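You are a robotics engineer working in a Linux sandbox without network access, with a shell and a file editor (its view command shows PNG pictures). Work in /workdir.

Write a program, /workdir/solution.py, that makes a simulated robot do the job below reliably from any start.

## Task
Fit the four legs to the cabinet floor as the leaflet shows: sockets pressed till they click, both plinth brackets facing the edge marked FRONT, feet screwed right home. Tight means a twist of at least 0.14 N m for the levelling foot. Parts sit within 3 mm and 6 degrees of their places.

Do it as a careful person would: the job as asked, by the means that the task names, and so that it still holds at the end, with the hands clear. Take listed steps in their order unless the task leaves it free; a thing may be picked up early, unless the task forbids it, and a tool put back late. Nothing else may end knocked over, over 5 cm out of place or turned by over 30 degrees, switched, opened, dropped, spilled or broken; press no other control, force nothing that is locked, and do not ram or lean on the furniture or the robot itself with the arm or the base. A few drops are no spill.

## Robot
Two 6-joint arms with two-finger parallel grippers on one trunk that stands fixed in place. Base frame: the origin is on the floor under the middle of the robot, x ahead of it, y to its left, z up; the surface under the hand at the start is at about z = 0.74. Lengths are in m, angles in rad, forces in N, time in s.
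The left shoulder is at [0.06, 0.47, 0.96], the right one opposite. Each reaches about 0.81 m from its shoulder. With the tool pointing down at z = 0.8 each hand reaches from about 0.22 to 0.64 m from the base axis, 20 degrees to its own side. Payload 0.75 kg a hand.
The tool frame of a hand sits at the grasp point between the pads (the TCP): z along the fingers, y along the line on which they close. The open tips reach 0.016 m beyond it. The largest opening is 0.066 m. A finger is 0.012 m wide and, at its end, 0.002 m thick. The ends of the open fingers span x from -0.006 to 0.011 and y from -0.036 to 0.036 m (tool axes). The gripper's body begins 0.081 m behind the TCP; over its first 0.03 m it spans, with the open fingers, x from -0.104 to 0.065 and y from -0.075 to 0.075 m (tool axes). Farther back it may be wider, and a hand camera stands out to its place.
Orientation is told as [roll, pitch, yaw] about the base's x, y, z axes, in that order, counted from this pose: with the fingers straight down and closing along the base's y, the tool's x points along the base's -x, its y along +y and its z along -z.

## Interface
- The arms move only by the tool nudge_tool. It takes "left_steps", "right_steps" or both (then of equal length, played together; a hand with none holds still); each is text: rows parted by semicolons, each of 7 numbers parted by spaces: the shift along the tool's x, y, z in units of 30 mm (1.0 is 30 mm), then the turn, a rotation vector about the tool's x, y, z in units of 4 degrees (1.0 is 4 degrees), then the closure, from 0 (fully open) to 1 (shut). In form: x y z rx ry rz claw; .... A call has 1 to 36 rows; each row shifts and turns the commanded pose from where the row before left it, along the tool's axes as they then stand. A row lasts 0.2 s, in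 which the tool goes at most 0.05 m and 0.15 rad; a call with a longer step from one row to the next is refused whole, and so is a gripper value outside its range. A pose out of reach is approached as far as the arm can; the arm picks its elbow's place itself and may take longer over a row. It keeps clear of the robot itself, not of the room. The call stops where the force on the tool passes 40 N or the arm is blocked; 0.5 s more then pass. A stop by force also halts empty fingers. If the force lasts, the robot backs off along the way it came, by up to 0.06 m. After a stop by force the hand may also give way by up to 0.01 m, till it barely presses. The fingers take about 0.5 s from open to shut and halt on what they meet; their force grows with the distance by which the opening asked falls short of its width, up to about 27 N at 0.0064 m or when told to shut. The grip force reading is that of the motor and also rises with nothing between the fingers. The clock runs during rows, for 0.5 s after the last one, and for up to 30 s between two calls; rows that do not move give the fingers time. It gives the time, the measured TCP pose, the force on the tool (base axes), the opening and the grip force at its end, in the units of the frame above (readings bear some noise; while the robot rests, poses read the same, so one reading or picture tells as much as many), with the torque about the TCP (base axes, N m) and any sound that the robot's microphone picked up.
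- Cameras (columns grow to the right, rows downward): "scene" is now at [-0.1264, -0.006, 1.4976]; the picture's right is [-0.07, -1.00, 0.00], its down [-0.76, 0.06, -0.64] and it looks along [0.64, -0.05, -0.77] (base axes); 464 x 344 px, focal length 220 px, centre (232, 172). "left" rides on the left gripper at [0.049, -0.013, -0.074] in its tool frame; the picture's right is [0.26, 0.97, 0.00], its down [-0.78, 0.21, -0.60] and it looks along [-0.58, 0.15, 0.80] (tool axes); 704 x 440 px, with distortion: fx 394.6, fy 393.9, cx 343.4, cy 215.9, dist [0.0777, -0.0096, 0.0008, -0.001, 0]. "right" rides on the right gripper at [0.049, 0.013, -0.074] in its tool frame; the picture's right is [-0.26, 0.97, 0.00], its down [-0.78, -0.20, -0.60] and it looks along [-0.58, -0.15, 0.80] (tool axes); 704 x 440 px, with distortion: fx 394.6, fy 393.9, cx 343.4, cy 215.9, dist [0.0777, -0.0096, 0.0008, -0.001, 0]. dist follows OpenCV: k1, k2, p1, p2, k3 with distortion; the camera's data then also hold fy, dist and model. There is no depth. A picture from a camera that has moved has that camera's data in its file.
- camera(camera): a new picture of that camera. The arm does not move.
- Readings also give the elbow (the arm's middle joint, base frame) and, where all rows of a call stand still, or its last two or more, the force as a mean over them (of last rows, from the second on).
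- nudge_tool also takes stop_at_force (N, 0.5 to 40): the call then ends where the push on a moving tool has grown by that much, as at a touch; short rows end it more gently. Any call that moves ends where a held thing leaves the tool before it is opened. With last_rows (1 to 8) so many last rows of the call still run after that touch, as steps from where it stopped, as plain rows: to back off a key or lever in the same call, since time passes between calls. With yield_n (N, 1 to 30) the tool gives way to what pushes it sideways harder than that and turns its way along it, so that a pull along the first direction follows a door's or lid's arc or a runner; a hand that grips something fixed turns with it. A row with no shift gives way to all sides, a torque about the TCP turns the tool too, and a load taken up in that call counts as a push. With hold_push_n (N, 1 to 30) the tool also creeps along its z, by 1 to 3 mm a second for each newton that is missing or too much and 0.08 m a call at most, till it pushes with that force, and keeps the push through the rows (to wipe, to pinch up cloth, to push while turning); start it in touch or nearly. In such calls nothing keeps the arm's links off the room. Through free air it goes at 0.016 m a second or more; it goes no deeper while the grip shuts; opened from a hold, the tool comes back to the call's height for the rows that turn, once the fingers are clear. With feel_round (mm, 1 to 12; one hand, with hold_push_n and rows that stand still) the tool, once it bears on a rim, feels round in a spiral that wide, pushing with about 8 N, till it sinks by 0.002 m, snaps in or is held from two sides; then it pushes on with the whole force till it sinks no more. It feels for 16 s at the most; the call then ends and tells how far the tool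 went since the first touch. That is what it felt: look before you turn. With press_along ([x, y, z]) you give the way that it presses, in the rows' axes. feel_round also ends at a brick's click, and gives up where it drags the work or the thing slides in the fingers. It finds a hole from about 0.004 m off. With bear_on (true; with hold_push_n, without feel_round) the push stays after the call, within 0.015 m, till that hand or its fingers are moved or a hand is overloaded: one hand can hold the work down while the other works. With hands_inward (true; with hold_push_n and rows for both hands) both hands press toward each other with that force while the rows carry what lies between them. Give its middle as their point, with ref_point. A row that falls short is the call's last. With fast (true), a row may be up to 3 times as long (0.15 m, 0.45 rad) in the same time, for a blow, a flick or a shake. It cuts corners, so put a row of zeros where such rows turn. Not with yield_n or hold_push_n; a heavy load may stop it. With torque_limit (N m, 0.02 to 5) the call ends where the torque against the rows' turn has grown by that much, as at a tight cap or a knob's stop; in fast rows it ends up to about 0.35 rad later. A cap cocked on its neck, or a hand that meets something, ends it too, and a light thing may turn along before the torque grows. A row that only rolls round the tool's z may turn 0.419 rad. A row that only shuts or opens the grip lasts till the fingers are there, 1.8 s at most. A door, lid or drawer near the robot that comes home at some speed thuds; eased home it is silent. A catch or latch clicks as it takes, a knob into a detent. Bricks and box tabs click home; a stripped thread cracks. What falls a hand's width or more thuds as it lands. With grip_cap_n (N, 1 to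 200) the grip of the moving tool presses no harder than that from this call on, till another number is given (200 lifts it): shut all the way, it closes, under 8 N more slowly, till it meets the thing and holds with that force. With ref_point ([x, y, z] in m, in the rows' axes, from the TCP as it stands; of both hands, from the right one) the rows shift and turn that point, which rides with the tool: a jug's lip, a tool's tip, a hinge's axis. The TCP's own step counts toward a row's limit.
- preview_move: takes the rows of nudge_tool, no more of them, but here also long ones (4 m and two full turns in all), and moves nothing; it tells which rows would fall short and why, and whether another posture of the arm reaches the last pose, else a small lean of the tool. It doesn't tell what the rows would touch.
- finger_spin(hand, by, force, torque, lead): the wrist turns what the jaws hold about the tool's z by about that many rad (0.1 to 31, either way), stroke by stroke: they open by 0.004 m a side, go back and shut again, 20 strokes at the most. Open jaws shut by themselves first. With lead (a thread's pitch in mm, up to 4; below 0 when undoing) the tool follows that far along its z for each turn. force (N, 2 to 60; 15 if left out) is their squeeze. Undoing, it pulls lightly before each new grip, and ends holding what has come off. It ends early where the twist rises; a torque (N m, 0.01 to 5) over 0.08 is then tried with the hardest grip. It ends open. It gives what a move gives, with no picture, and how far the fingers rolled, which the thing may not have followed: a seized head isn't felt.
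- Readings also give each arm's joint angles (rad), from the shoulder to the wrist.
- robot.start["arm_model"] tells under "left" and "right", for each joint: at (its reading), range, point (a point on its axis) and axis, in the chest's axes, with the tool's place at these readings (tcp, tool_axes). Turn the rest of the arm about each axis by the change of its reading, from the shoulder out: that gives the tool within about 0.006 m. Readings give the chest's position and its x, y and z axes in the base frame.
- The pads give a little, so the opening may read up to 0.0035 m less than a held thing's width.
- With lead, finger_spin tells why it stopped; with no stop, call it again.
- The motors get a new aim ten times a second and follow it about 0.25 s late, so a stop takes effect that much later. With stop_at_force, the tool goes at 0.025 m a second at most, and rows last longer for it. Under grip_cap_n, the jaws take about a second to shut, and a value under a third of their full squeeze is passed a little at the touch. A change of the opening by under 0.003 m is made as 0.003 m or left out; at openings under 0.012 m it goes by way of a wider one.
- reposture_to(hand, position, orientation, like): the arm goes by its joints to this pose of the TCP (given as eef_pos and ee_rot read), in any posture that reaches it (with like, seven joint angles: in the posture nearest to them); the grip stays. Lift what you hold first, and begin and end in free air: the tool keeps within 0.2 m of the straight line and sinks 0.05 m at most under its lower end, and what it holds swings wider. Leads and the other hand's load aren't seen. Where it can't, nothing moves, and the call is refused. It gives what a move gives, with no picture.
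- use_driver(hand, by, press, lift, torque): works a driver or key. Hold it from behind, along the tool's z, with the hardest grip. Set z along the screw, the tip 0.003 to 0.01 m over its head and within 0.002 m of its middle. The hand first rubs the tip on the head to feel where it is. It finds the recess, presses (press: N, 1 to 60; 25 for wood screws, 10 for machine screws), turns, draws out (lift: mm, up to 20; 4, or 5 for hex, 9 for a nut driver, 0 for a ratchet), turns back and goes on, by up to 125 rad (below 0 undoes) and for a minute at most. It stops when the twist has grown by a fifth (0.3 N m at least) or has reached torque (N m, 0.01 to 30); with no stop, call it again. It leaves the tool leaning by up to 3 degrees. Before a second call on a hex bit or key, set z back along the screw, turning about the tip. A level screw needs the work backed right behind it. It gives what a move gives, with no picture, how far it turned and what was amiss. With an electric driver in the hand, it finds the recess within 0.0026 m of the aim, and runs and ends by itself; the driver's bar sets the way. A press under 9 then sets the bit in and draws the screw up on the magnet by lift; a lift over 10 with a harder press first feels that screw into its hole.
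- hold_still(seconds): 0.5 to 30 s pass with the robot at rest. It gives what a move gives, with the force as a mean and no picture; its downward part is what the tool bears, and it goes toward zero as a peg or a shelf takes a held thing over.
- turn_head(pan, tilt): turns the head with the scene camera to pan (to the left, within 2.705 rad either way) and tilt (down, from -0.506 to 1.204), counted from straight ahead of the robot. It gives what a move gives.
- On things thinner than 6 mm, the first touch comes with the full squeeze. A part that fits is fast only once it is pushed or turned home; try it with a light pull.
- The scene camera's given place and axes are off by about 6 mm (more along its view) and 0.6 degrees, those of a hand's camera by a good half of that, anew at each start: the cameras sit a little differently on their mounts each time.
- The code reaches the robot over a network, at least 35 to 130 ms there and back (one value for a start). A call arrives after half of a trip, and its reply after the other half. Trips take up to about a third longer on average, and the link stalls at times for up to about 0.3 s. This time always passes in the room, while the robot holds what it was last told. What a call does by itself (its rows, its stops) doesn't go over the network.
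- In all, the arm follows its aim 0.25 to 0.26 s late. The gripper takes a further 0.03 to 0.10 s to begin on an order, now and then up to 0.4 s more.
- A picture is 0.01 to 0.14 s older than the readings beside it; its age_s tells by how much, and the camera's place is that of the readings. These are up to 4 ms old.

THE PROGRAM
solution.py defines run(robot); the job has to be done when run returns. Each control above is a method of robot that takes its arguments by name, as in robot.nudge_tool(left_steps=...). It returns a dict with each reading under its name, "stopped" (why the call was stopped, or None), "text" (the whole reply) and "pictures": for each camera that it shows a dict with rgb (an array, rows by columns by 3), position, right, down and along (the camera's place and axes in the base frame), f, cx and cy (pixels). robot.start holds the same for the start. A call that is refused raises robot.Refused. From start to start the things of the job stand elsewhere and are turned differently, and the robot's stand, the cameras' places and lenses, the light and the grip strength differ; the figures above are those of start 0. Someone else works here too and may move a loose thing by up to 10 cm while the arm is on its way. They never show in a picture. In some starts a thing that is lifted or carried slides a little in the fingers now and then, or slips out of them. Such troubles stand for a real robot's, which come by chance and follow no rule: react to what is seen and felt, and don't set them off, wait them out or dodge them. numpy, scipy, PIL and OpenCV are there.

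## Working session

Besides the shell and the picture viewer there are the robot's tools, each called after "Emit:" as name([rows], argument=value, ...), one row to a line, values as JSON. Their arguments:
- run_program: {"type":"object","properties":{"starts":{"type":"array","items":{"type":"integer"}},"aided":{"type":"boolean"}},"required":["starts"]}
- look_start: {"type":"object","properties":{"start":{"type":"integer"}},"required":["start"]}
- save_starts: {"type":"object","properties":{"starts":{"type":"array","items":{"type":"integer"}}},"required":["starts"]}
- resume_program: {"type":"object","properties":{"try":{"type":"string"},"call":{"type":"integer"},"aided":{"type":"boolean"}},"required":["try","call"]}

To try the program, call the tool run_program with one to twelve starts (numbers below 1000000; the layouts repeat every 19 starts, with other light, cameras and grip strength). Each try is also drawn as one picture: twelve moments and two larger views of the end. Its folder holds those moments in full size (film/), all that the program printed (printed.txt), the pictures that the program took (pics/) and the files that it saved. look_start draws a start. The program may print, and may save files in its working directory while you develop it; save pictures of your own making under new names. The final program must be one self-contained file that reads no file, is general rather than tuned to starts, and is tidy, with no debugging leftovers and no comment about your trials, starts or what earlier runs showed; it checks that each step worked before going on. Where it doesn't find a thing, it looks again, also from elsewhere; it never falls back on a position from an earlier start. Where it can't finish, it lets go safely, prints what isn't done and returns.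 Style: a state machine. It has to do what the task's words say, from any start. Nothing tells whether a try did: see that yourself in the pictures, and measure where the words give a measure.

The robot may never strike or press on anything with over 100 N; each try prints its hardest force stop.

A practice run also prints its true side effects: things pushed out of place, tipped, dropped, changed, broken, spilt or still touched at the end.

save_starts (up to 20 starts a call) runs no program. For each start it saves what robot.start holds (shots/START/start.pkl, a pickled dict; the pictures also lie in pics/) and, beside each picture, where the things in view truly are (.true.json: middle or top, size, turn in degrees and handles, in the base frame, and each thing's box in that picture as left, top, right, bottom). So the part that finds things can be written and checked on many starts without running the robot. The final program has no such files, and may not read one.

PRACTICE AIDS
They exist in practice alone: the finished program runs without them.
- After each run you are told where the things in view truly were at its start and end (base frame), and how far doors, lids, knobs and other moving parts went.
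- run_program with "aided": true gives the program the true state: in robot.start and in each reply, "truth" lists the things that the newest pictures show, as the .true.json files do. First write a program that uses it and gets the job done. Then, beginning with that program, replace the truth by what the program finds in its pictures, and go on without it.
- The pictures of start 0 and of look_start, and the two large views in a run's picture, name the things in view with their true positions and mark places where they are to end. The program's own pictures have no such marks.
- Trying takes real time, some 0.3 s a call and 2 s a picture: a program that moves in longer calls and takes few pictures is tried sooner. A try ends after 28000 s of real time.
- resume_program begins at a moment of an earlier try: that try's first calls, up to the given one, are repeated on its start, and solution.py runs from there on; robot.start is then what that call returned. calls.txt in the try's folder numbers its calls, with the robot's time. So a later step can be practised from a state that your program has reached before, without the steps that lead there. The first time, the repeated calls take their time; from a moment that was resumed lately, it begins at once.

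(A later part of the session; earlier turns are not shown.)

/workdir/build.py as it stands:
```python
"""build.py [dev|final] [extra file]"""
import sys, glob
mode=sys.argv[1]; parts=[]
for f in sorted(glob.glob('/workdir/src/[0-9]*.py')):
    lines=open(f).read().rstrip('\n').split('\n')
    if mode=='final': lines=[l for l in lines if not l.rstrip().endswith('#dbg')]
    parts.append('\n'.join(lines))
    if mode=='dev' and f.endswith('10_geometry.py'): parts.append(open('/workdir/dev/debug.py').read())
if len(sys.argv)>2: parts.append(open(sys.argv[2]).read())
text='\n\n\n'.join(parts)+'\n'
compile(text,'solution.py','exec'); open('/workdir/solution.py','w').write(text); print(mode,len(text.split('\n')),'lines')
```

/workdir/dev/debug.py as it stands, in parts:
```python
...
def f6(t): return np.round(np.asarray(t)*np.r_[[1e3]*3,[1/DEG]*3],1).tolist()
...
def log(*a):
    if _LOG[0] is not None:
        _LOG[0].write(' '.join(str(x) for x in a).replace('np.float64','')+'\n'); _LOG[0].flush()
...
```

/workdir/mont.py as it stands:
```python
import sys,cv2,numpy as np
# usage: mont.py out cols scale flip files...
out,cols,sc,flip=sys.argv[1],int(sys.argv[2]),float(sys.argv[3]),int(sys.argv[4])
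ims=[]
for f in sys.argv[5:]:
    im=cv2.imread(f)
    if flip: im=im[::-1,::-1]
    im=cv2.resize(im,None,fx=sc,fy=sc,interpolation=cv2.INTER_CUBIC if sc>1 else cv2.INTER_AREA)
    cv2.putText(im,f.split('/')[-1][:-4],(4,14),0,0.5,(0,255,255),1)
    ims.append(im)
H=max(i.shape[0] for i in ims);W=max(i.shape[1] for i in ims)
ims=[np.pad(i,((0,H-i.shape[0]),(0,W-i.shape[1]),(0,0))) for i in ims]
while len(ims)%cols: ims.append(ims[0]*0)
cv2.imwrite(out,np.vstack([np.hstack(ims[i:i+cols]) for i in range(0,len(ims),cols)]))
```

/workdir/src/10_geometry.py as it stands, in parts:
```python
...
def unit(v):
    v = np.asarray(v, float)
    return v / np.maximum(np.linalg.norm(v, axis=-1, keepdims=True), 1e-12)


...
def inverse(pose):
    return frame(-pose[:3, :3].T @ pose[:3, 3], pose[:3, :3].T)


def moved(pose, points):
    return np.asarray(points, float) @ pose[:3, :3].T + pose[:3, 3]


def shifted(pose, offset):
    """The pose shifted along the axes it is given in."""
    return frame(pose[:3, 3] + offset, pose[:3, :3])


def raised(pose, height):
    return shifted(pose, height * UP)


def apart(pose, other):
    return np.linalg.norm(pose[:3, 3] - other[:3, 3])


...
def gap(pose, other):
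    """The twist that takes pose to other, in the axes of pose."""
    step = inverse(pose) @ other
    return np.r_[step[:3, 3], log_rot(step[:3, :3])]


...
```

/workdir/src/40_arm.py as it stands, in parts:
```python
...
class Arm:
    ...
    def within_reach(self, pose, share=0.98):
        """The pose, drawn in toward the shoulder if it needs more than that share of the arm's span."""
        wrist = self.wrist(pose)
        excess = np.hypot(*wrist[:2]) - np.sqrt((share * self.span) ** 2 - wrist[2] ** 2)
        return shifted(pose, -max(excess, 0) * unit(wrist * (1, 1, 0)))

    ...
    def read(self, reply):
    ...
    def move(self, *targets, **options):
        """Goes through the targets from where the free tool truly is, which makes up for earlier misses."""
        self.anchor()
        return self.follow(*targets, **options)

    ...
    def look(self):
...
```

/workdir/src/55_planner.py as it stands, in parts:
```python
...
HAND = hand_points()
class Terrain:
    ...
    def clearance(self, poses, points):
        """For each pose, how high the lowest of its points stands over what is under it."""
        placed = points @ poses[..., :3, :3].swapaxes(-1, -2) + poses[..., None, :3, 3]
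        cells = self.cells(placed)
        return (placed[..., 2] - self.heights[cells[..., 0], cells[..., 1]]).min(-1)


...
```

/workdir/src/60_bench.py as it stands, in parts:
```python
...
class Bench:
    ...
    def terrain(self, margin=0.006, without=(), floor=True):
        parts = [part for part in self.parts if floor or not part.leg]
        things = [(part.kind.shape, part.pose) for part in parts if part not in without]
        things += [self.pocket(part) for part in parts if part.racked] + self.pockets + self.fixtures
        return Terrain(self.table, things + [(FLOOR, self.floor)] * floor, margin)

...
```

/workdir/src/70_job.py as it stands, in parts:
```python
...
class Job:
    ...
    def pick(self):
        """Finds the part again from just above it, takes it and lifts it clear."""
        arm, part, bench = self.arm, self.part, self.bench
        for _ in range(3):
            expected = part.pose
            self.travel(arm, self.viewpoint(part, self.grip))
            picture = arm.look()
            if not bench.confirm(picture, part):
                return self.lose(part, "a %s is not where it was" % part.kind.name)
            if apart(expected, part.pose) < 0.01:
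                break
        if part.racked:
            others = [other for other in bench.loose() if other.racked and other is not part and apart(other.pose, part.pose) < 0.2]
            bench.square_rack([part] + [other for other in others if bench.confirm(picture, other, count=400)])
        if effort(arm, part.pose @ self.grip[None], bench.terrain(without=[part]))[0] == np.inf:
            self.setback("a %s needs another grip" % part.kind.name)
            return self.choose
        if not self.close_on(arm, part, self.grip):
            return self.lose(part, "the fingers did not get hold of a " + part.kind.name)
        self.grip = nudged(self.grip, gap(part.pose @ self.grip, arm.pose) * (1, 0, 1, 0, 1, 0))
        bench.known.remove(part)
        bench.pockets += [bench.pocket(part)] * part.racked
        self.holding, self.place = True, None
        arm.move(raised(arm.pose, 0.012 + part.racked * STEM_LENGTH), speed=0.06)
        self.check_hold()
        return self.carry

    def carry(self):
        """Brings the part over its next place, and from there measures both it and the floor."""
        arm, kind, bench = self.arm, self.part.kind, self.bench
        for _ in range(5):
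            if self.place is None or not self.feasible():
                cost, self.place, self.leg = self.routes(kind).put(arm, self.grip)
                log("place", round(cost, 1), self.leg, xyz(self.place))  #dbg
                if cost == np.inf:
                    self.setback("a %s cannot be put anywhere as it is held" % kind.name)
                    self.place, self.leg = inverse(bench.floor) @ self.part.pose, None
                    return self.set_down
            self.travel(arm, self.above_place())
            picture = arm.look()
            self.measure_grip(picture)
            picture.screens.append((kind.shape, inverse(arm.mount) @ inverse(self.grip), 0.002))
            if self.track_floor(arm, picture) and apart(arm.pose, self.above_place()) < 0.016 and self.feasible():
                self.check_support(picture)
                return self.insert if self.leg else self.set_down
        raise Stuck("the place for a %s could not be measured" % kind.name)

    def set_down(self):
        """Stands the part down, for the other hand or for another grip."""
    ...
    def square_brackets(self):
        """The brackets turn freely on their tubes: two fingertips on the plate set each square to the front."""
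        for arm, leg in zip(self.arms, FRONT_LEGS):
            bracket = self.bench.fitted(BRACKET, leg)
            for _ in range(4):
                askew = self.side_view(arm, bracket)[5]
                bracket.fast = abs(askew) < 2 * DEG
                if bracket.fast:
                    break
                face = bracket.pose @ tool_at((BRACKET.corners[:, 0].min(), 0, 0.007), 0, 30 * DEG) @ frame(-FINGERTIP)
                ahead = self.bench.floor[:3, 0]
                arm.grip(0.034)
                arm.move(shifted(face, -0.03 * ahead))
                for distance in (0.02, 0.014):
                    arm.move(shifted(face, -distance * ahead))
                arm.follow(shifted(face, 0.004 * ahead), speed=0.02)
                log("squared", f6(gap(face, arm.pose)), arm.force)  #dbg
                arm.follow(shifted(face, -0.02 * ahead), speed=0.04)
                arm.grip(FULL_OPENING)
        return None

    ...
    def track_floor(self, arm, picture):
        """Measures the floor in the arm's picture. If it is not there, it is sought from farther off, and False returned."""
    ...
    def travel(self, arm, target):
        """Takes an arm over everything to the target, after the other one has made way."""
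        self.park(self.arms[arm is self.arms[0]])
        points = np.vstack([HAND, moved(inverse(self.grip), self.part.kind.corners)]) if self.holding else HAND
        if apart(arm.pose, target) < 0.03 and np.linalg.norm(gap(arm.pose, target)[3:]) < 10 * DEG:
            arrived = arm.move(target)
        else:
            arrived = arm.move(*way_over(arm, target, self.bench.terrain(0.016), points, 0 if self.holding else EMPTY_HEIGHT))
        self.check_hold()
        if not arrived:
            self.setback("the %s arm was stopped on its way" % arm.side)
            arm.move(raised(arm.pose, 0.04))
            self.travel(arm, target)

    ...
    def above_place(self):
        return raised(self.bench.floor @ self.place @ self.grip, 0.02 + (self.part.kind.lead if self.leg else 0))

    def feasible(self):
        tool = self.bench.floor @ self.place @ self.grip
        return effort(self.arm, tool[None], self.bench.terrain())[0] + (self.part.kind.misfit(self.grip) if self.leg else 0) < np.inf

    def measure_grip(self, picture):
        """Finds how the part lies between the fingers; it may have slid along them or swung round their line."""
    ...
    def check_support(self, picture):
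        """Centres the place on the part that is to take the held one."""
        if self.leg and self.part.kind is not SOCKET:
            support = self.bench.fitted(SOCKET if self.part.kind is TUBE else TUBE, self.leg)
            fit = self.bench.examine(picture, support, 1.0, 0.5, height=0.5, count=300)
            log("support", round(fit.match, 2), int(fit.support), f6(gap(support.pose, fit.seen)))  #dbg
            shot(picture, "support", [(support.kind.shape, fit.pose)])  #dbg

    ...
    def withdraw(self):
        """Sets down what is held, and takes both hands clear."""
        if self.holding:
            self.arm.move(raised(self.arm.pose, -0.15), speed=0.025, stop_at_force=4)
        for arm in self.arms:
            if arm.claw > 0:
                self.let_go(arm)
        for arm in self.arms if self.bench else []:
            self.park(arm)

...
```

```bash
cd /workdir && grep -v '^truth' runs/022_start0/log.txt | cut -c1-200 | sed -n 30,230p
```

```text
#19 t=23.9/24/2 nudge_ right_steps=5 [0.3517, -0.1657, 0.8898] [-2.5, -2.3, 0.6] 0.066 
#20 cam camera=right 
sight right 0.97 233 [-0.7, 0.2, -0.9, -0.0, 0.1, 0.0]
#21 t=25.8/27/2 nudge_ right_steps=6 [0.3845, -0.1917, 0.8632] [2.2, 1.8, -0.9] 0.066 
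#22 cam camera=right 
sight right 0.95 167 [1.1, -0.3, -0.3, 0.2, -0.1, -0.1]
#23 t=27.9/29/2 nudge_ right_steps=7 [0.3479, -0.1082, 0.8539] [-2.3, -2.3, -0.1] 0.066 
#24 cam camera=right 
sight right 0.98 204 [0.2, -0.5, -0.5, 0.1, -0.1, 0.0]
#25 t=31.4/32/3 nudge_ right_steps=14 [0.4523, -0.207, 0.8828] [-2.2, -1.2, -1.2] 0.066 
#26 cam camera=right 
sight right 0.97 190 [-0.0, -0.0, 0.1, 0.0, 0.1, -0.0]
#27 t=36.0/36/3 nudge_ right_steps=19 [0.2868, -0.3531, 0.9834] [2.3, 1.9, 1.1] 0.066 
== STATE take_stock None None None
#28 t=38.4/38/3 nudge_ left_steps=9 [0.2697, 0.2113, 0.9542] [-1.3, 2.4, -0.6] 0.066 
#29 cam camera=left 
stock socket False 0.86 228 [(0.525), (0.2074), (0.7513), (12.9), (0.0)]
stock socket False 0.92 217 [(0.5062), (0.3505), (0.7513), (26.3), (0.0)]
stock socket False 0.87 251 [(0.3999), (0.2046), (0.7513), (156.1), (0.0)]
stock bracket False 0.77 142 [(0.638), (0.229), (0.7403), (29.2), (0.0)]
#30 t=43.3/45/5 nudge_ left_steps=9 [0.2688, 0.3552, 0.9684] [1.5, -1.2, -0.7] 0.066 
#31 cam camera=left 
stock socket False 0.89 223 [(0.388), (0.3405), (0.7513), (4.0), (0.0)]
stock bracket False 0.89 152 [(0.6373), (0.2287), (0.7403), (30.2), (0.0)]
#32 t=47.9/51/7 nudge_ left_steps=10 [0.4509, 0.3515, 0.9506] [-2.9, 1.2, -0.5] 0.066 
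#33 cam camera=left 
stock bracket False 0.92 175 [(0.7203), (0.2877), (0.7403), (-69.5), (0.0)]
#34 t=51.5/56/9 nudge_ left_steps=9 [0.4492, 0.2086, 0.9611] [-2.4, 1.2, -1.3] 0.066 
#35 cam camera=left 
#36 t=55.0/60/9 nudge_ left_steps=11 [0.2814, 0.3552, 0.9849] [1.8, -1.1, 0.2] 0.066 
#37 t=57.4/62/9 nudge_ right_steps=9 [0.2721, -0.2049, 0.9549] [-1.0, -1.9, -1.2] 0.066 
#38 cam camera=right 
stock tube True 0.82 203 [(0.6087), (-0.3201), (0.7703), (-0.0), (0.0)]
stock tube True 0.78 200 [(0.5395), (-0.3483), (0.7703), (-0.0), (0.0)]
stock tube True 0.8 125 [(0.4685), (-0.376), (0.7703), (0.0), (0.0)]
stock foot True 0.91 90 [(0.638), (-0.3972), (0.7743), (-0.0), (0.0)]
stock foot True 0.94 89 [(0.5706), (-0.4252), (0.7743), (-0.0), (0.0)]
rack yaw 21.9 8
#39 t=60.4/66/10 nudge_ right_steps=9 [0.2751, -0.3565, 0.967] [1.9, 1.2, 0.5] 0.066 
#40 cam camera=right 
stock tube True 0.89 207 [(0.4021), (-0.4044), (0.7703), (0.0), (0.0)]
stock foot True 0.87 136 [(0.5002), (-0.4532), (0.7743), (-0.0), (0.0)]
stock foot True 0.87 112 [(0.4314), (-0.4808), (0.7743), (-0.0), (0.0)]
rack yaw 22.1 24
== STATE choose None None None
chosen socket left 0.3 [(0.525), (0.2074), (0.7513), (12.9), (0.0)] tilt 0
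== STATE pick socket left None
#41 t=64.8/71/11 nudge_ left_steps=15 [0.5177, 0.2066, 0.8051] [0.3, -0.3, 0.7] 0.066 
#42 cam camera=left 
confirm socket 0.84 194 [-1.0, 0.3, -1.4, 0.2, -0.2, 0.5]
#43 t=65.9/73/11 nudge_ left_steps=2 [0.5278, 0.2148, 0.794] [-4.1, 2.5, 0.9] 0.066 
#44 t=66.9/73/11 nudge_ left_steps=2 [0.5292, 0.2095, 0.7864] [-4.8, 2.8, 0.8] 0.066 
#45 t=67.8/74/11 nudge_ left_steps=2 [0.5317, 0.2117, 0.782] [-3.8, 2.4, 0.5] 0.066 
close_on [-1.4, 0.4, -0.1, 0.1, 0.0, 0.1]
#46 t=69.5/76/11 nudge_ left_steps=2 [0.5322, 0.212, 0.782] [-3.8, 1.6, 0.7] 0.0389 
#47 t=70.6/77/11 nudge_ left_steps=3 [0.5304, 0.2141, 0.791] [0.2, -0.3, -2.5] 0.0389 
== STATE carry socket left None
place 0.2 (-1, 1) [(-0.085), (0.135), (0.0), (0.0), (0.0)]
#48 t=73.2/80/11 nudge_ left_steps=10 [0.4128, 0.0607, 0.8234] [-2.2, 2.8, 1.0] 0.0389 
#49 cam camera=left 
held socket 0.8 148 [0.5, 0.1, -1.0, 0.2, -0.0, 0.1] 0.0389
sight left 0.99 87 [-0.3, 0.1, -0.0, 0.0, 0.0, -0.0]
== STATE insert socket left (-1, 1)
#50 t=74.4/83/11 nudge_ left_steps=2 [0.4206, 0.0675, 0.8103] [-3.7, 3.8, 0.4] 0.0389 
line_up 0 5.1 0.8 -1.8
#51 t=75.3/84/11 nudge_ left_steps=2 [0.4165, 0.0624, 0.8104] [-1.7, 1.9, -0.3] 0.0389 
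line_up 1 2.0 0.42 0.3
#52 t=76.2/85/11 nudge_ left_steps=2 [0.418, 0.064, 0.8092] [-1.7, 0.7, -0.3] 0.0389 
line_up 2 1.4 0.23 1.1
#53 t=77.2/86/11 nudge_ left_steps=2 [0.4179, 0.0628, 0.8088] [-0.3, -0.1, 0.0] 0.0389 
line_up 3 2.0 0.31 2.6
#54 t=78.1/87/11 nudge_ left_steps=2 [0.417, 0.0638, 0.8044] [0.1, -0.2, 0.1] 0.0389 
line_up 4 0.8 0.43 0.2
#55 t=79.3/89/11 nudge_ left_steps=3 [0.4173, 0.064, 0.7951] [-3.6, 3.7, 6.5] 0.0389 
height [0.4, -0.3, 3.0, 0.1, -0.2, -0.3] [-3.6  3.7  6.5] 0
height [0.4, -0.3, 3.0, 0.1, -0.2, -0.3] [-3.6  3.7  6.5] 0
#56 t=80.2/90/11 nudge_ left_steps=2 [0.4173, 0.0639, 0.795] [-2.0, 2.5, 7.3] 0.0389 
#57 t=81.4/92/11 nudge_ left_steps=3 [0.417, 0.064, 0.7891] [-0.5, 0.5, 16.6] 0.0389 heard: snap
height [0.1, -0.4, -0.9, -0.1, -0.5, -0.2] [-0.5  0.5 16.6] 1
#58 t=82.5/94/11 nudge_ left_steps=3 [0.4168, 0.064, 0.7893] [0.7, -0.1, 3.6] 0.0389 
#59 t=83.7/95/11 nudge_ left_steps=2 [0.4157, 0.0642, 0.7875] [0.9, -1.3, 0.0] 0.066 
#60 t=84.8/95/11 nudge_ left_steps=3 [0.4129, 0.0671, 0.8101] [1.1, -1.3, -1.4] 0.066 
== STATE choose socket left (-1, 1)
chosen socket left 6.4 [(0.3999), (0.2046), (0.7513), (156.1), (0.0)] tilt 15
== STATE pick socket left (-1, 1)
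#61 t=87.8/97/11 nudge_ left_steps=12 [0.3897, 0.2144, 0.8232] [1.2, 1.2, 1.0] 0.066 
#62 cam camera=left 
confirm socket 0.96 174 [0.5, 0.3, -0.9, -0.1, 0.1, 0.1]
#63 t=89.1/99/11 nudge_ left_steps=3 [0.4041, 0.2091, 0.7913] [-3.5, 2.2, 1.4] 0.066 
#64 t=90.0/100/11 nudge_ left_steps=2 [0.4064, 0.2072, 0.7885] [0.7, -0.9, 1.3] 0.066 
#65 t=91.0/100/11 nudge_ left_steps=2 [0.405, 0.2083, 0.7835] [0.1, 0.1, 1.5] 0.066 
close_on [-1.1, -0.2, -1.4, 0.1, -0.2, 0.0]
#66 t=92.1/102/11 nudge_ left_steps=2 [0.4047, 0.2085, 0.7823] [-0.4, 0.9, 4.8] 0.0389 
#67 t=93.0/103/11 nudge_ left_steps=2 [0.4022, 0.2097, 0.7931] [1.4, -1.5, -2.3] 0.0389 
== STATE carry socket left (-1, 1)
place 5.8 None [(-0.1), (0.035), (0.011), (120.0), (0.0)]
#68 t=96.2/107/11 nudge_ left_steps=13 [0.3997, -0.0389, 0.8204] [0.2, -0.2, 0.6] 0.0389 
#69 cam camera=left 
held socket 0.91 142 [-0.2, -0.2, -1.1, -0.2, 0.2, 0.1] 0.0389
sight left 0.97 106 [-0.2, -0.2, -1.0, -0.1, 0.2, 0.2]
== STATE set_down socket left None
#70 t=97.4/109/12 nudge_ left_steps=2 [0.4077, -0.0334, 0.813] [1.4, -1.0, 0.9] 0.0389 
line_up 0 4.3 0.17 0.3
#71 t=98.3/110/12 nudge_ left_steps=2 [0.4036, -0.0365, 0.8087] [-1.1, 2.0, 0.7] 0.0389 
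line_up 1 0.7 0.34 -1.0
#72 t=99.5/112/12 nudge_ left_steps=3 [0.4052, -0.0382, 0.8017] [-0.9, 1.9, 4.3] 0.0389 
down [-2.6, 0.4, -1.0, -0.2, 0.7, -0.2] [-0.9  1.9  4.3]
#73 t=100.6/113/12 nudge_ left_steps=2 [0.4046, -0.0374, 0.798] [0.8, -1.5, 0.8] 0.066 
#74 t=101.8/114/12 nudge_ left_steps=3 [0.4023, -0.0344, 0.8167] [-0.1, 0.3, -2.1] 0.066 
== STATE choose socket left None
chosen socket right 0.6 [(0.3985), (-0.04), (0.7694), (122.0), (0.0)] tilt 0
== STATE pick socket right None
#75 t=106.0/116/12 nudge_ left_steps=18 [0.2763, 0.356, 0.9843] [1.3, -1.7, 1.2] 0.066 
#76 t=111.5/120/12 nudge_ right_steps=25 [0.4066, -0.0407, 0.823] [-0.1, 0.5, 2.4] 0.066 
#77 cam camera=right 
confirm socket 0.91 213 [1.8, 0.7, -1.6, 0.0, -0.4, -0.0]
#78 t=112.6/122/12 nudge_ right_steps=2 [0.3989, -0.0316, 0.8125] [-1.1, -1.0, 0.6] 0.066 
#79 t=113.5/123/12 nudge_ right_steps=2 [0.3991, -0.0322, 0.8033] [0.6, 0.4, 1.0] 0.066 
#80 t=114.5/124/12 nudge_ right_steps=2 [0.3989, -0.0328, 0.8] [0.1, -0.5, 1.1] 0.066 
close_on [0.0, 0.3, -0.6, 0.0, 0.2, 0.3]
#81 t=116.1/125/12 nudge_ right_steps=2 [0.3994, -0.0325, 0.7997] [1.4, 0.8, 5.1] 0.0389 
#82 t=117.3/127/12 nudge_ right_steps=3 [0.3963, -0.0364, 0.8069] [2.1, 0.9, -2.2] 0.0389 
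== STATE carry socket right None
place 0.1 (-1, -1) [(-0.085), (-0.135), (0.0), (0.0), (0.0)]
#83 t=122.9/134/12 nudge_ right_steps=25 [0.4291, -0.1995, 0.824] [3.0, 4.0, -2.4] 0.0389 
#84 cam camera=right 
held socket 0.82 153 [1.5, -0.1, -0.9, 0.2, -0.1, -0.4] 0.0389
sight right 0.99 89 [-0.2, -0.2, 0.2, -0.0, 0.0, 0.0]
== STATE insert socket right (-1, -1)
#85 t=124.0/136/12 nudge_ right_steps=2 [0.4263, -0.2041, 0.8128] [-0.2, -0.6, -0.2] 0.0389 
line_up 0 1.3 0.47 1.3
#86 t=124.9/137/12 nudge_ right_steps=2 [0.4249, -0.2037, 0.8084] [0.6, 0.6, 1.3] 0.0389 
line_up 1 0.9 0.26 -1.0
#87 t=125.9/138/12 nudge_ right_steps=2 [0.4255, -0.2026, 0.8074] [1.1, 0.2, 0.7] 0.0389 
line_up 2 0.7 0.22 -0.1
#88 t=127.2/140/12 nudge_ right_steps=4 [0.4263, -0.2031, 0.7961] [-0.5, -2.1, 6.6] 0.0389 
height [0.7, 0.3, 4.6, -0.2, -0.4, 0.1] [-0.5 -2.1  6.6] 0
#89 t=128.4/142/12 nudge_ right_steps=3 [0.4264, -0.2029, 0.7936] [1.4, -0.7, 12.4] 0.0389 
height [0.8, 0.5, 2.1, -0.2, -0.4, 0.2] [ 1.4 -0.7 12.4] 0
#90 t=129.3/143/12 nudge_ right_steps=2 [0.4265, -0.2029, 0.7936] [-2.7, -2.7, 8.0] 0.0389 
#91 t=130.4/144/12 nudge_ right_steps=3 [0.4265, -0.2028, 0.7921] [0.5, 0.6, 17.5] 0.0389 
height [0.9, 0.6, 2.6, -0.1, -0.3, 0.1] [ 0.5  0.6 17.5] 0
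#92 t=131.6/146/12 nudge_ right_steps=3 [0.4265, -0.2028, 0.7881] [5.6, 1.7, 22.0] 0.0389 heard: snap
height [0.9, 0.6, -1.3, -0.0, -0.3, 0.2] [ 5.6  1.7 22. ] 1
#93 t=132.7/148/12 nudge_ right_steps=3 [0.4264, -0.2028, 0.7885] [3.7, 1.7, -0.2] 0.0389 
#94 t=133.9/149/12 nudge_ right_steps=2 [0.4236, -0.2042, 0.7871] [1.4, 1.1, -0.3] 0.066 
#95 t=135.0/150/12 nudge_ right_steps=3 [0.4217, -0.2055, 0.8142] [1.2, -0.3, -1.9] 0.066 
== STATE choose socket right (-1, -1)
== STATE draw_floor None right (-1, -1)
#96 t=138.2/152/12 nudge_ right_steps=13 [0.2848, -0.3545, 0.9843] [1.1, 1.9, 0.0] 0.066 
#97 t=144.0/156/12 nudge_ left_steps=26 [0.4122, 0.0728, 0.8164] [0.5, -0.7, 1.4] 0.066 
#98 cam camera=left 
sight left 0.97 97 [0.1, -0.6, -0.1, -0.0, 0.0, -0.1]
hold socket 0.97 205 [0.2, -1.0, -1.3, -0.0, -0.1, 0.0]
#99 t=145.1/158/12 nudge_ left_steps=2 [0.4098, 0.063, 0.8] [-2.9, 4.8, 0.0] 0.066 
#100 t=146.1/158/12 nudge_ left_steps=2 [0.4142, 0.0608, 0.795] [-2.6, 2.9, 0.5] 0.066 
#101 t=147.0/159/12 nudge_ left_steps=2 [0.4126, 0.0608, 0.7875] [-2.8, 2.6, 0.3] 0.066 
close_on [-0.3, -0.7, 1.5, 0.1, 0.0, -0.2]
#102 t=148.6/161/12 nudge_ left_steps=2 [0.4125, 0.0607, 0.7875] [-3.2, 3.0, 2.7] 0.0389 
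#103 t=151.8/165/12 nudge_ right_steps=13 [0.4117, -0.2041, 0.8159] [0.2, 0.9, 1.2] 0.066 
#104 cam camera=right 
sight right 0.99 110 [0.6, 0.0, -0.2, 0.1, -0.0, 0.0]
hold socket 0.91 194 [0.9, 0.1, -1.3, 0.1, -0.5, -0.1]
#105 t=153.2/168/13 nudge_ right_steps=3 [0.4259, -0.2054, 0.799] [-3.0, -2.4, 0.3] 0.066 
#106 t=154.1/170/13 nudge_ right_steps=2 [0.4283, -0.2042, 0.7934] [-2.7, -1.8, 2.0] 0.066 
#107 t=155.0/171/13 nudge_ right_steps=2 [0.4297, -0.2013, 0.7901] [0.1, -0.1, 1.0] 0.066 
#108 t=156.0/172/13 nudge_ right_steps=2 [0.4276, -0.2024, 0.7886] [0.4, 1.5, 0.7] 0.066 
close_on [0.2, 1.2, -0.4, -0.1, 0.2, -0.1]
#109 t=157.6/174/13 nudge_ right_steps=2 [0.4262, -0.203, 0.7878] [-0.6, 1.0, 3.9] 0.0389 
work place [ 0.41 -0.02  3.  ] 0.935 0
#110 t=161.8/181/13 nudge_ left_steps=17 right_steps=17 [0.3294, 0.1068, 0.7876] [5.8, -4.0, -1.7] 0.0389 
drawn [(0.41), (-0.02), (0.7583), (3.0), (0.0)] [(0.4188), (-0.0215), (0.7612), (3.1), (0.9)]
#111 t=162.9/182/13 nudge_ left_steps=2 [0.3243, 0.1053, 0.7874] [2.0, -2.3, -1.5] 0.066 
#112 t=164.1/184/13 nudge_ left_steps=3 [0.3218, 0.1089, 0.8089] [1.0, 0.5, -1.9] 0.066 
#113 t=165.2/185/13 nudge_ right_steps=2 [0.3416, -0.1522, 0.7879] [2.5, 1.0, -0.8] 0.066 
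#114 t=166.3/186/13 nudge_ right_steps=3 [0.3378, -0.1559, 0.8096] [-0.4, -0.4, -2.3] 0.066 
== STATE choose None right (-1, -1)
chosen socket left 0.9 [(0.388), (0.3405), (0.7513), (4.0), (0.0)] tilt 0
== STATE pick socket left (-1, -1)
#115 t=169.8/188/13 nudge_ right_steps=14 [0.284, -0.3543, 0.987] [2.7, 1.7, 0.3] 0.066 
#116 t=174.6/191/13 nudge_ left_steps=21 [0.3832, 0.3387, 0.8164] [-0.4, -0.1, 1.1] 0.066 
#117 cam camera=left 
confirm socket 0.81 200 [0.5, -0.1, -1.1, 0.3, -0.1, 0.1]
#118 t=175.8/193/13 nudge_ left_steps=3 [0.3899, 0.3443, 0.7937] [-2.7, 0.8, 0.8] 0.066 
#119 t=176.8/194/13 nudge_ left_steps=2 [0.3949, 0.3419, 0.7864] [-2.5, -0.2, 0.9] 0.066 
#120 t=177.7/194/13 nudge_ left_steps=2 [0.3957, 0.3426, 0.782] [-0.1, 0.1, 0.9] 0.066 
close_on [-1.6, -0.3, -0.7, 0.1, -0.1, 0.0]
#121 t=178.9/195/13 nudge_ left_steps=2 [0.3958, 0.343, 0.782] [0.1, -0.2, 4.5] 0.0389 
#122 t=179.8/196/13 nudge_ left_steps=2 [0.3945, 0.344, 0.7943] [1.0, 0.2, -2.0] 0.0389 
== STATE carry socket left (-1, -1)
place 0.9 (1, 1) [(0.085), (0.135), (0.0), (0.0), (0.0)]
#123 t=182.8/199/13 nudge_ left_steps=12 [0.5022, 0.1206, 0.816] [-4.9, 3.5, 0.1] 0.0389 
#124 cam camera=left 
held socket 0.82 152 [-0.1, 0.1, -1.1, 0.1, -0.1, -0.1] 0.0389
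sight left 0.0 0 [0.0, 0.0, 0.0, 0.0, 0.0, 0.0]
SETBACK the floor is not where it was
#125 t=186.6/205/13 nudge_ left_steps=15 [0.2793, 0.357, 0.9847] [1.4, -2.3, 0.7] 0.0389 
#126 cam camera=scene 
scene [(0.73), (0.41), (0.42)] [(0.4124), (-0.0137), (0.7538), (3.9), (1.7)]
#127 t=189.9/210/13 nudge_ left_steps=13 [0.2123, 0.0958, 0.9935] [-1.1, 2.7, -1.1] 0.0389 
#128 cam camera=left 
```

```bash
cd /workdir && grep -v '^truth' runs/022_start0/log.txt | cut -c1-160 | sed -n 230,262p; ls runs/022_start0 | tr '\n' ' '; python3 mont.py tmp/m.png 2 0.8 0 runs/022_start0/v124_floor.jpg runs/022_start0/v124_held.jpg runs/022_start0/v128_floor.jpg runs/022_start0/v049_floor.jpg
```

```text
#128 cam camera=left 
sight left 0.95 125 [8.2, 2.7, 0.4, -0.0, 0.0, -0.9]
#129 t=192.9/214/14 nudge_ left_steps=11 [0.2719, 0.0794, 0.9296] [-1.7, 3.1, -0.2] 0.0389 
#130 cam camera=left 
sight left 0.97 94 [0.1, 0.3, -0.2, 0.1, 0.0, 0.0]
#131 t=196.0/219/14 nudge_ left_steps=12 [0.5047, 0.1165, 0.8214] [1.4, -0.2, 1.3] 0.0389 
#132 cam camera=left 
held socket 0.82 152 [-0.0, 0.1, -0.0, 0.2, 0.0, 0.1] 0.0389
sight left 0.0 0 [0.0, 0.0, 0.0, 0.0, 0.0, 0.0]
SETBACK the floor is not where it was
#133 t=199.7/224/14 nudge_ left_steps=15 [0.2782, 0.356, 0.9897] [2.9, -1.8, -0.1] 0.0389 
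#134 cam camera=scene 
scene [(0.74), (0.42), (0.42)] [(0.4125), (-0.0137), (0.7538), (3.9), (1.6)]
#135 t=203.0/229/14 nudge_ left_steps=13 [0.208, 0.0959, 0.9898] [-1.3, 2.8, -0.8] 0.0389 
#136 cam camera=left 
sight left 0.94 113 [8.0, 2.9, 0.4, 0.1, 0.1, -0.9]
#137 t=206.0/233/14 nudge_ left_steps=11 [0.2738, 0.0785, 0.9299] [-1.5, 2.3, -1.1] 0.0389 
#138 cam camera=left 
sight left 0.98 96 [0.0, 0.2, -0.3, 0.1, 0.0, 0.0]
#139 t=209.1/238/14 nudge_ left_steps=12 [0.5084, 0.1213, 0.824] [0.4, 0.3, -0.2] 0.0389 
#140 cam camera=left 
held socket 0.81 153 [0.0, 0.1, 0.0, 0.1, -0.0, 0.0] 0.0389
sight left 0.0 0 [0.0, 0.0, 0.0, 0.0, 0.0, 0.0]
SETBACK the floor is not where it was
#141 t=212.8/243/15 nudge_ left_steps=15 [0.2756, 0.3516, 0.9839] [2.7, -0.8, 1.1] 0.0389 
#142 cam camera=scene 
scene [(0.74), (0.4), (0.42)] [(0.4123), (-0.0138), (0.7538), (3.9), (1.7)]
#143 t=216.2/247/15 nudge_ left_steps=13 [0.2095, 0.0986, 0.9951] [-1.1, 3.0, -2.0] 0.0389 
#144 cam camera=left 
sight left 0.95 124 [8.3, 2.6, 0.2, -0.0, 0.0, -0.9]
#145 t=219.1/252/15 nudge_ left_steps=11 [0.2715, 0.079, 0.9294] [-2.4, 3.8, -0.3] 0.0389 
#146 cam camera=left 
sight left 0.97 95 [-0.1, -0.2, -0.3, 0.1, 0.0, -0.0]
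calls.txt film film.png k029_stock.pkl k031_stock.pkl k033_stock.pkl k035_stock.pkl k038_stock.pkl k040_job.pkl k040_stock.pkl k060_job.pkl k074_job.pkl k095_job.pkl k114_job.pkl log.txt pics printed.txt solution.py v006_floor.jpg v008_floor.jpg v010_floor.jpg v012_floor.jpg v014_floor.jpg v018_floor.jpg v020_floor.jpg v022_floor.jpg v024_floor.jpg v026_floor.jpg v029_stock.jpg v031_stock.jpg v033_stock.jpg v035_stock.jpg v038_stock.jpg v040_stock.jpg v042_socket.jpg v049_floor.jpg v049_held.jpg v062_socket.jpg v069_floor.jpg v069_held.jpg v077_socket.jpg v084_floor.jpg v084_held.jpg v098_floor.jpg v098_hold.jpg v104_floor.jpg v104_hold.jpg v117_socket.jpg v124_floor.jpg v124_held.jpg v128_floor.jpg v130_floor.jpg v132_floor.jpg v132_held.jpg v136_floor.jpg v138_floor.jpg v140_floor.jpg v140_held.jpg v144_floor.jpg v146_floor.jpg v148_floor.jpg v148_held.jpg v152_floor.jpg v154_floor.jpg v156_floor.jpg v156_held.jpg v160_floor.jpg v162_floor.jpg 
```

View /workdir/tmp/m.png

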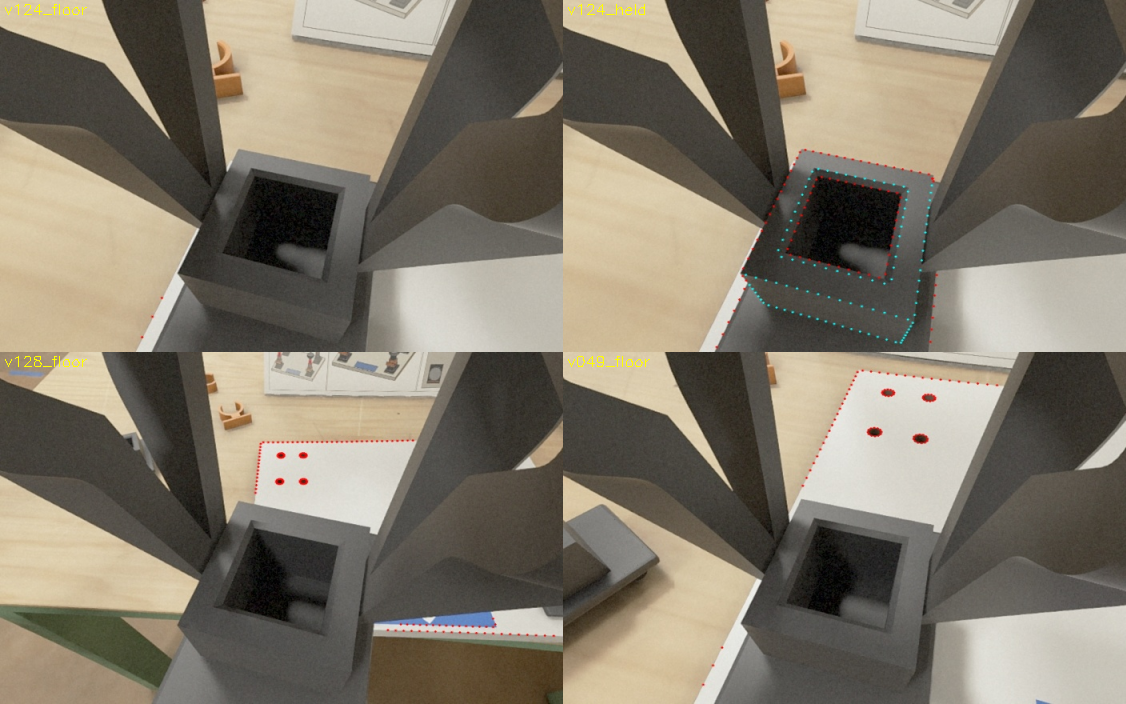

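```bash
cd /workdir && grep -v '^truth' runs/022_start1/log.txt | cut -c1-160 | tail -42 | head -30; echo; grep -v '^truth' runs/022_start2/log.txt | cut -c1-160 | grep -v '^#' | sed -n 14,200p | head -110
```

```text
#107 t=149.4/167/15 nudge_ right_steps=3 [0.4423, -0.1083, 0.7922] [1.4, 1.2, 19.1] 0.0389 
height [1.9, 1.4, 3.1, 0.5, -0.3, -0.2] [ 1.4  1.2 19.1] 0
#108 t=150.6/169/15 nudge_ right_steps=3 [0.4419, -0.1083, 0.7887] [4.4, 4.0, 24.4] 0.0389 heard: snap
height [1.5, 1.4, -0.4, 0.5, -0.2, -0.2] [ 4.4  4.  24.4] 1
#109 t=151.7/170/15 nudge_ right_steps=3 [0.4418, -0.1085, 0.7889] [1.8, 1.1, 2.6] 0.0389 
#110 t=152.9/171/15 nudge_ right_steps=2 [0.4395, -0.1096, 0.7879] [1.8, 1.2, 0.3] 0.066 
#111 t=154.1/172/15 nudge_ right_steps=3 [0.4365, -0.1122, 0.8126] [2.7, 1.4, -1.4] 0.066 
== STATE choose socket right (-1, -1)
== STATE draw_floor None right (-1, -1)
#112 t=159.4/175/15 nudge_ right_steps=24 [0.2802, -0.353, 0.9868] [2.2, 0.7, 1.0] 0.066 
#113 t=163.1/177/15 nudge_ left_steps=15 [0.4773, 0.1517, 0.8104] [0.8, -0.5, 1.9] 0.066 
#114 cam camera=left 
sight left 0.99 106 [0.4, -1.1, -0.2, -0.1, -0.0, -0.1]
hold socket 0.93 217 [1.0, 0.3, -1.4, 0.1, -0.2, 0.2]
#115 t=164.3/179/15 nudge_ left_steps=2 [0.4881, 0.1517, 0.7956] [-2.7, 2.6, 0.0] 0.066 
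#116 t=165.3/180/15 nudge_ left_steps=2 [0.494, 0.1527, 0.7901] [-4.3, 2.0, 0.6] 0.066 
#117 t=166.2/181/15 nudge_ left_steps=2 [0.4932, 0.1548, 0.7831] [1.7, -1.1, 0.2] 0.066 
#118 t=167.2/181/15 nudge_ left_steps=2 [0.4906, 0.1544, 0.7835] [-2.9, 2.9, 0.0] 0.066 
close_on [2.0, 1.0, 1.6, -0.1, 0.6, -0.1]
#119 t=168.8/183/15 nudge_ left_steps=2 [0.4903, 0.1536, 0.7835] [-1.9, 2.0, 0.6] 0.0389 
#120 t=174.2/190/15 nudge_ right_steps=24 [0.4367, -0.1193, 0.8129] [0.6, -0.7, 0.6] 0.066 
#121 cam camera=right 
sight right 0.98 90 [-0.6, -0.3, 0.0, 0.1, 0.1, 0.1]
hold socket 0.88 211 [-0.0, -1.0, -0.5, 0.5, 0.3, -0.1]
#122 t=175.5/193/16 nudge_ right_steps=2 [0.4385, -0.1115, 0.7978] [-3.3, -3.8, 0.5] 0.066 
#123 t=176.4/194/16 nudge_ right_steps=2 [0.4427, -0.1074, 0.7961] [0.2, 0.5, 0.4] 0.066 
#124 t=177.4/195/16 nudge_ right_steps=2 [0.4396, -0.1072, 0.7888] [0.2, -0.1, 1.2] 0.066 
#125 t=178.4/196/16 nudge_ right_steps=2 [0.4374, -0.1124, 0.7846] [-2.4, -1.6, 0.7] 0.066 
close_on [3.7, 1.7, 3.2, -0.5, 1.1, 0.2]
#126 t=179.3/198/16 nudge_ right_steps=2 [0.4374, -0.1125, 0.7845] [-1.8, -1.2, 0.0] 0.066 

sight right 0.98 200 [1.3, -0.4, -0.4, 0.1, 0.1, 0.0]
sight right 0.95 198 [1.0, -0.1, -0.0, 0.0, 0.1, -0.0]
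== STATE take_stock None None None
stock socket False 0.85 247 [(0.5575), (0.2844), (0.7525), (5.9), (0.0)]
stock socket False 0.82 226 [(0.4423), (0.2505), (0.7525), (4.3), (0.0)]
stock socket False 0.75 206 [(0.5408), (0.4056), (0.7525), (3.8), (0.0)]
stock bracket False 0.69 127 [(0.6998), (0.2447), (0.7415), (24.6), (0.0)]
stock socket False 0.81 239 [(0.4415), (0.3998), (0.7525), (8.7), (0.0)]
stock socket False 0.86 248 [(0.5391), (0.4053), (0.7525), (4.2), (0.0)]
stock bracket False 0.69 136 [(0.698), (0.3625), (0.7415), (-31.9), (0.0)]
stock bracket False 0.95 142 [(0.6983), (0.2455), (0.7415), (25.4), (0.0)]
stock tube True 0.69 184 [(0.4539), (-0.2717), (0.7715), (-0.0), (0.0)]
stock foot True 0.88 134 [(0.5086), (-0.3679), (0.7755), (0.0), (0.0)]
stock foot True 0.86 130 [(0.5822), (-0.3836), (0.7755), (-0.0), (0.0)]
stock foot True 0.89 131 [(0.6555), (-0.3989), (0.7755), (-0.0), (0.0)]
stock foot True 0.89 91 [(0.4368), (-0.3527), (0.7755), (-0.0), (0.0)]
rack yaw -11.9 12
stock tube True 0.71 182 [(0.528), (-0.2874), (0.7715), (0.0), (0.0)]
stock tube True 0.69 169 [(0.6745), (-0.3169), (0.7715), (0.0), (0.0)]
rack yaw -11.8 18
stock tube True 0.78 191 [(0.6771), (-0.3164), (0.7715), (0.0), (0.0)]
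stock tube True 0.77 196 [(0.6032), (-0.3015), (0.7715), (0.0), (0.0)]
stock tube True 0.85 142 [(0.4557), (-0.2708), (0.7715), (0.0), (0.0)]
rack yaw -11.7 24
== STATE choose None None None
chosen socket left 0.6 [(0.4423), (0.2505), (0.7525), (4.3), (0.0)] tilt 0
== STATE pick socket left None
confirm socket 0.77 195 [-0.8, -0.1, -2.0, 0.1, -0.2, 0.5]
close_on [2.1, 0.7, 2.0, -0.3, 0.4, 0.1]
== STATE carry socket left None
place 0.5 (-1, 1) [(-0.085), (0.135), (0.0), (0.0), (0.0)]
held socket 0.79 150 [-0.3, 0.2, -1.5, 0.3, -0.1, -0.0] 0.0389
sight left 0.98 86 [-1.1, 0.1, -0.2, 0.0, 0.0, -0.0]
== STATE insert socket left (-1, 1)
line_up 0 2.1 0.68 -1.1
line_up 1 2.2 0.31 0.8
line_up 2 0.4 0.2 -0.2
height [1.9, -0.5, 4.5, 0.2, -0.6, 0.2] [-2.3  2.4  5.7] 0
height [1.8, -0.1, 1.9, 0.4, -0.4, 0.2] [-1.8  0.6 12.1] 0
height [1.9, -0.3, 2.6, 0.2, -0.4, 0.2] [-0.8  0.8 18.3] 0
height [1.8, -0.3, -1.7, 0.2, -0.3, 0.2] [-0.8 -0.2 22.7] 1
== STATE choose socket left (-1, 1)
chosen socket left 10.2 [(0.5575), (0.2844), (0.7525), (5.9), (0.0)] tilt 22
== STATE pick socket left (-1, 1)
confirm socket 0.94 174 [-0.6, 0.1, -1.8, 0.0, -0.2, 0.4]
close_on [0.4, -0.6, 1.5, 0.2, -0.2, 0.1]
== STATE carry socket left (-1, 1)
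place 8.9 None [(-0.1), (-0.035), (0.011), (-45.0), (0.0)]
held socket 0.86 134 [-0.7, 0.1, -1.3, -0.0, 0.3, 0.2] 0.0389
sight left 0.97 97 [1.4, -1.4, -0.9, -0.2, 0.2, -0.1]
== STATE set_down socket left None
line_up 0 5.9 0.77 -2.9
line_up 1 3.2 0.17 0.6
line_up 2 0.4 0.25 -2.4
down [0.7, -0.0, -0.1, -0.0, -0.2, 0.0] [-2.4  1.3  2.4]
== STATE choose socket left None
chosen socket right 1.7 [(0.4672), (-0.0504), (0.7708), (-47.7), (0.0)] tilt 8
== STATE pick socket right None
confirm socket 0.83 197 [-0.6, 0.8, -1.6, 0.1, 0.2, -0.3]
close_on [2.7, -0.6, 1.0, -0.0, 0.6, 0.1]
== STATE carry socket right None
place 0.7 (-1, -1) [(-0.085), (-0.135), (0.0), (0.0), (0.0)]
held socket 0.96 210 [0.2, 1.7, -1.5, 0.8, 0.0, 0.3] 0.0389
sight right 0.93 81 [-0.8, -0.7, -0.3, 0.1, 0.0, 0.2]
== STATE insert socket right (-1, -1)
line_up 0 2.3 0.82 -1.9
line_up 1 3.9 0.68 -0.2
line_up 2 1.5 0.32 -0.1
line_up 3 0.2 0.24 1.7
height [2.0, 1.3, 5.5, 0.4, -0.6, -0.1] [0.8 0.4 3.8] 0
height [2.1, 1.2, 2.7, 0.4, -0.6, -0.1] [1.  0.3 8. ] 0
height [2.3, 1.1, 3.1, 0.4, -0.6, -0.1] [ 0.   0.9 16. ] 0
height [2.4, 1.1, -0.7, 0.4, -0.4, -0.1] [ 4.9  3.9 22. ] 1
== STATE choose socket right (-1, -1)
== STATE draw_floor None right (-1, -1)
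sight left 0.99 95 [0.5, -0.7, -0.2, -0.1, -0.0, -0.1]
hold socket 0.84 204 [0.7, 0.3, -1.2, 0.5, -0.2, 0.3]
close_on [-1.2, 0.5, 0.2, 0.1, -0.3, 0.2]
sight right 0.97 108 [1.2, -0.1, 0.0, 0.1, 0.0, 0.0]
hold socket 0.96 182 [1.0, 0.1, -1.3, 0.5, -0.3, -0.1]
close_on [-0.5, 0.8, -0.5, -0.1, -0.3, -0.3]
work place [ 0.41  0.01 -3.  ] 0.932 0
drawn [(0.41), (0.01), (0.7596), (-3.0), (0.0)] [(0.4182), (0.0106), (0.7611), (-2.8), (0.6)]
== STATE choose None right (-1, -1)
chosen socket left 0.7 [(0.4415), (0.3998), (0.7525), (8.7), (0.0)] tilt 0
== STATE pick socket left (-1, -1)
confirm socket 0.14 30 [25.1, -3.3, 0.2, -0.1, 0.0, -10.0]
SETBACK a socket is not where it was
== STATE take_stock socket left (-1, -1)
stock socket False 0.87 249 [(0.539), (0.4053), (0.7526), (4.2), (0.0)]
rack yaw -11.7 24
stock socket False 0.77 189 [(0.4288), (0.4986), (0.7526), (9.2), (0.0)]
rack yaw -11.7 24
== STATE choose socket left (-1, -1)
chosen socket left 0.7 [(0.539), (0.4053), (0.7526), (4.2), (0.0)] tilt 0
== STATE pick socket left (-1, -1)
confirm socket 0.82 193 [0.8, 0.1, -1.9, 0.0, -0.1, -0.5]
close_on [1.1, -0.7, 0.4, -0.4, 0.4, 0.3]
== STATE carry socket left (-1, -1)
place 0.7 (1, 1) [(0.085), (0.135), (0.0), (0.0), (0.0)]
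held socket 0.83 159 [0.1, 0.1, -1.7, -0.2, -0.2, 0.3] 0.0389
sight left 0.0 0 [0.0, 0.0, 0.0, 0.0, 0.0, 0.0]
SETBACK the floor is not where it was
scene [(0.61), (0.31), (0.31)] [(0.4099), (0.0085), (0.7682), (-3.8), (2.3)]
sight left 0.96 121 [5.2, -0.9, 0.0, -0.0, 0.0, 1.0]
sight left 0.98 104 [0.2, -0.0, -0.5, 0.0, 0.1, -0.1]
held socket 0.81 156 [-0.0, -0.0, 0.0, -0.0, 0.0, -0.0] 0.0389
sight left 0.0 0 [0.0, 0.0, 0.0, 0.0, 0.0, 0.0]
SETBACK the floor is not where it was
scene [(0.61), (0.31), (0.3)] [(0.4102), (0.0085), (0.7679), (-3.8), (2.2)]
```

```bash
cd /workdir && python3 - <<'EOF'
import re
p='src/70_job.py'; s=open(p).read()
s=s.replace('''            self.travel(arm, self.above_place())
            picture = arm.look()
            self.measure_grip(picture)
            picture.screens.append((kind.shape, inverse(arm.mount) @ inverse(self.grip), 0.002))
            if self.track_floor(arm, picture) and apart(arm.pose, self.above_place()) < 0.016 and self.feasible():
                self.check_support(picture)
                return self.insert if self.leg else self.set_down
''','''            self.travel(arm, self.lookout())
            picture, floor = arm.look(), bench.floor
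            self.measure_grip(picture)
            picture.screens.append((kind.shape, inverse(arm.mount) @ inverse(self.grip), 0.002))
            if self.track_floor(arm, picture) and apart(floor, bench.floor) < 0.01 and self.feasible():
                self.check_support(picture)
                self.travel(arm, self.above_place())
                return self.insert if self.leg else self.set_down
''')
s=s.replace('''    def feasible(self):
''','''    def lookout(self):
        """A pose short of the place, from where the camera sees it past the held part."""
        above = self.above_place()
        view = self.arm.within_reach(shifted(above, 0.07 * unit(above[:3, 0] * (1, 1, 0))), 0.96)
        return raised(view, max(0.012 - self.bench.terrain().clearance(view, self.bulk()), 0))

    def bulk(self):
        """Points on the hand and on what it holds."""
        return np.vstack([HAND, moved(inverse(self.grip), self.part.kind.corners)]) if self.holding else HAND

    def feasible(self):
''')
s=s.replace('''        points = np.vstack([HAND, moved(inverse(self.grip), self.part.kind.corners)]) if self.holding else HAND
        if apart''','''        if apart''').replace("self.bench.terrain(0.016), points, 0 if","self.bench.terrain(0.016), self.bulk(), 0 if")
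s=s.replace('''            arm.move(target)
            if apart(arm.pose, target) > 0.002:
                arm.move(target)
        log("close_on", f6(gap(target, arm.pose)))  #dbg
        if apart(arm.pose, target) < 0.004:
''','''            for _ in range(4):
                arm.move(target)
                if apart(arm.pose, target) < 0.0025:
                    break
        log("close_on", f6(gap(target, arm.pose)))  #dbg
        if apart(arm.pose, target) < 0.005:
''')
s=s.replace('''        if self.holding:
            self.arm.move(raised(self.arm.pose, -0.15), speed=0.025, stop_at_force=4)
''','''        if self.holding:
            self.place = inverse(self.bench.floor) @ self.part.pose
            self.set_down()
''')
open(p,'w').write(s)
EOF
python3 build.py dev
```

```text
dev 1880 lines
```

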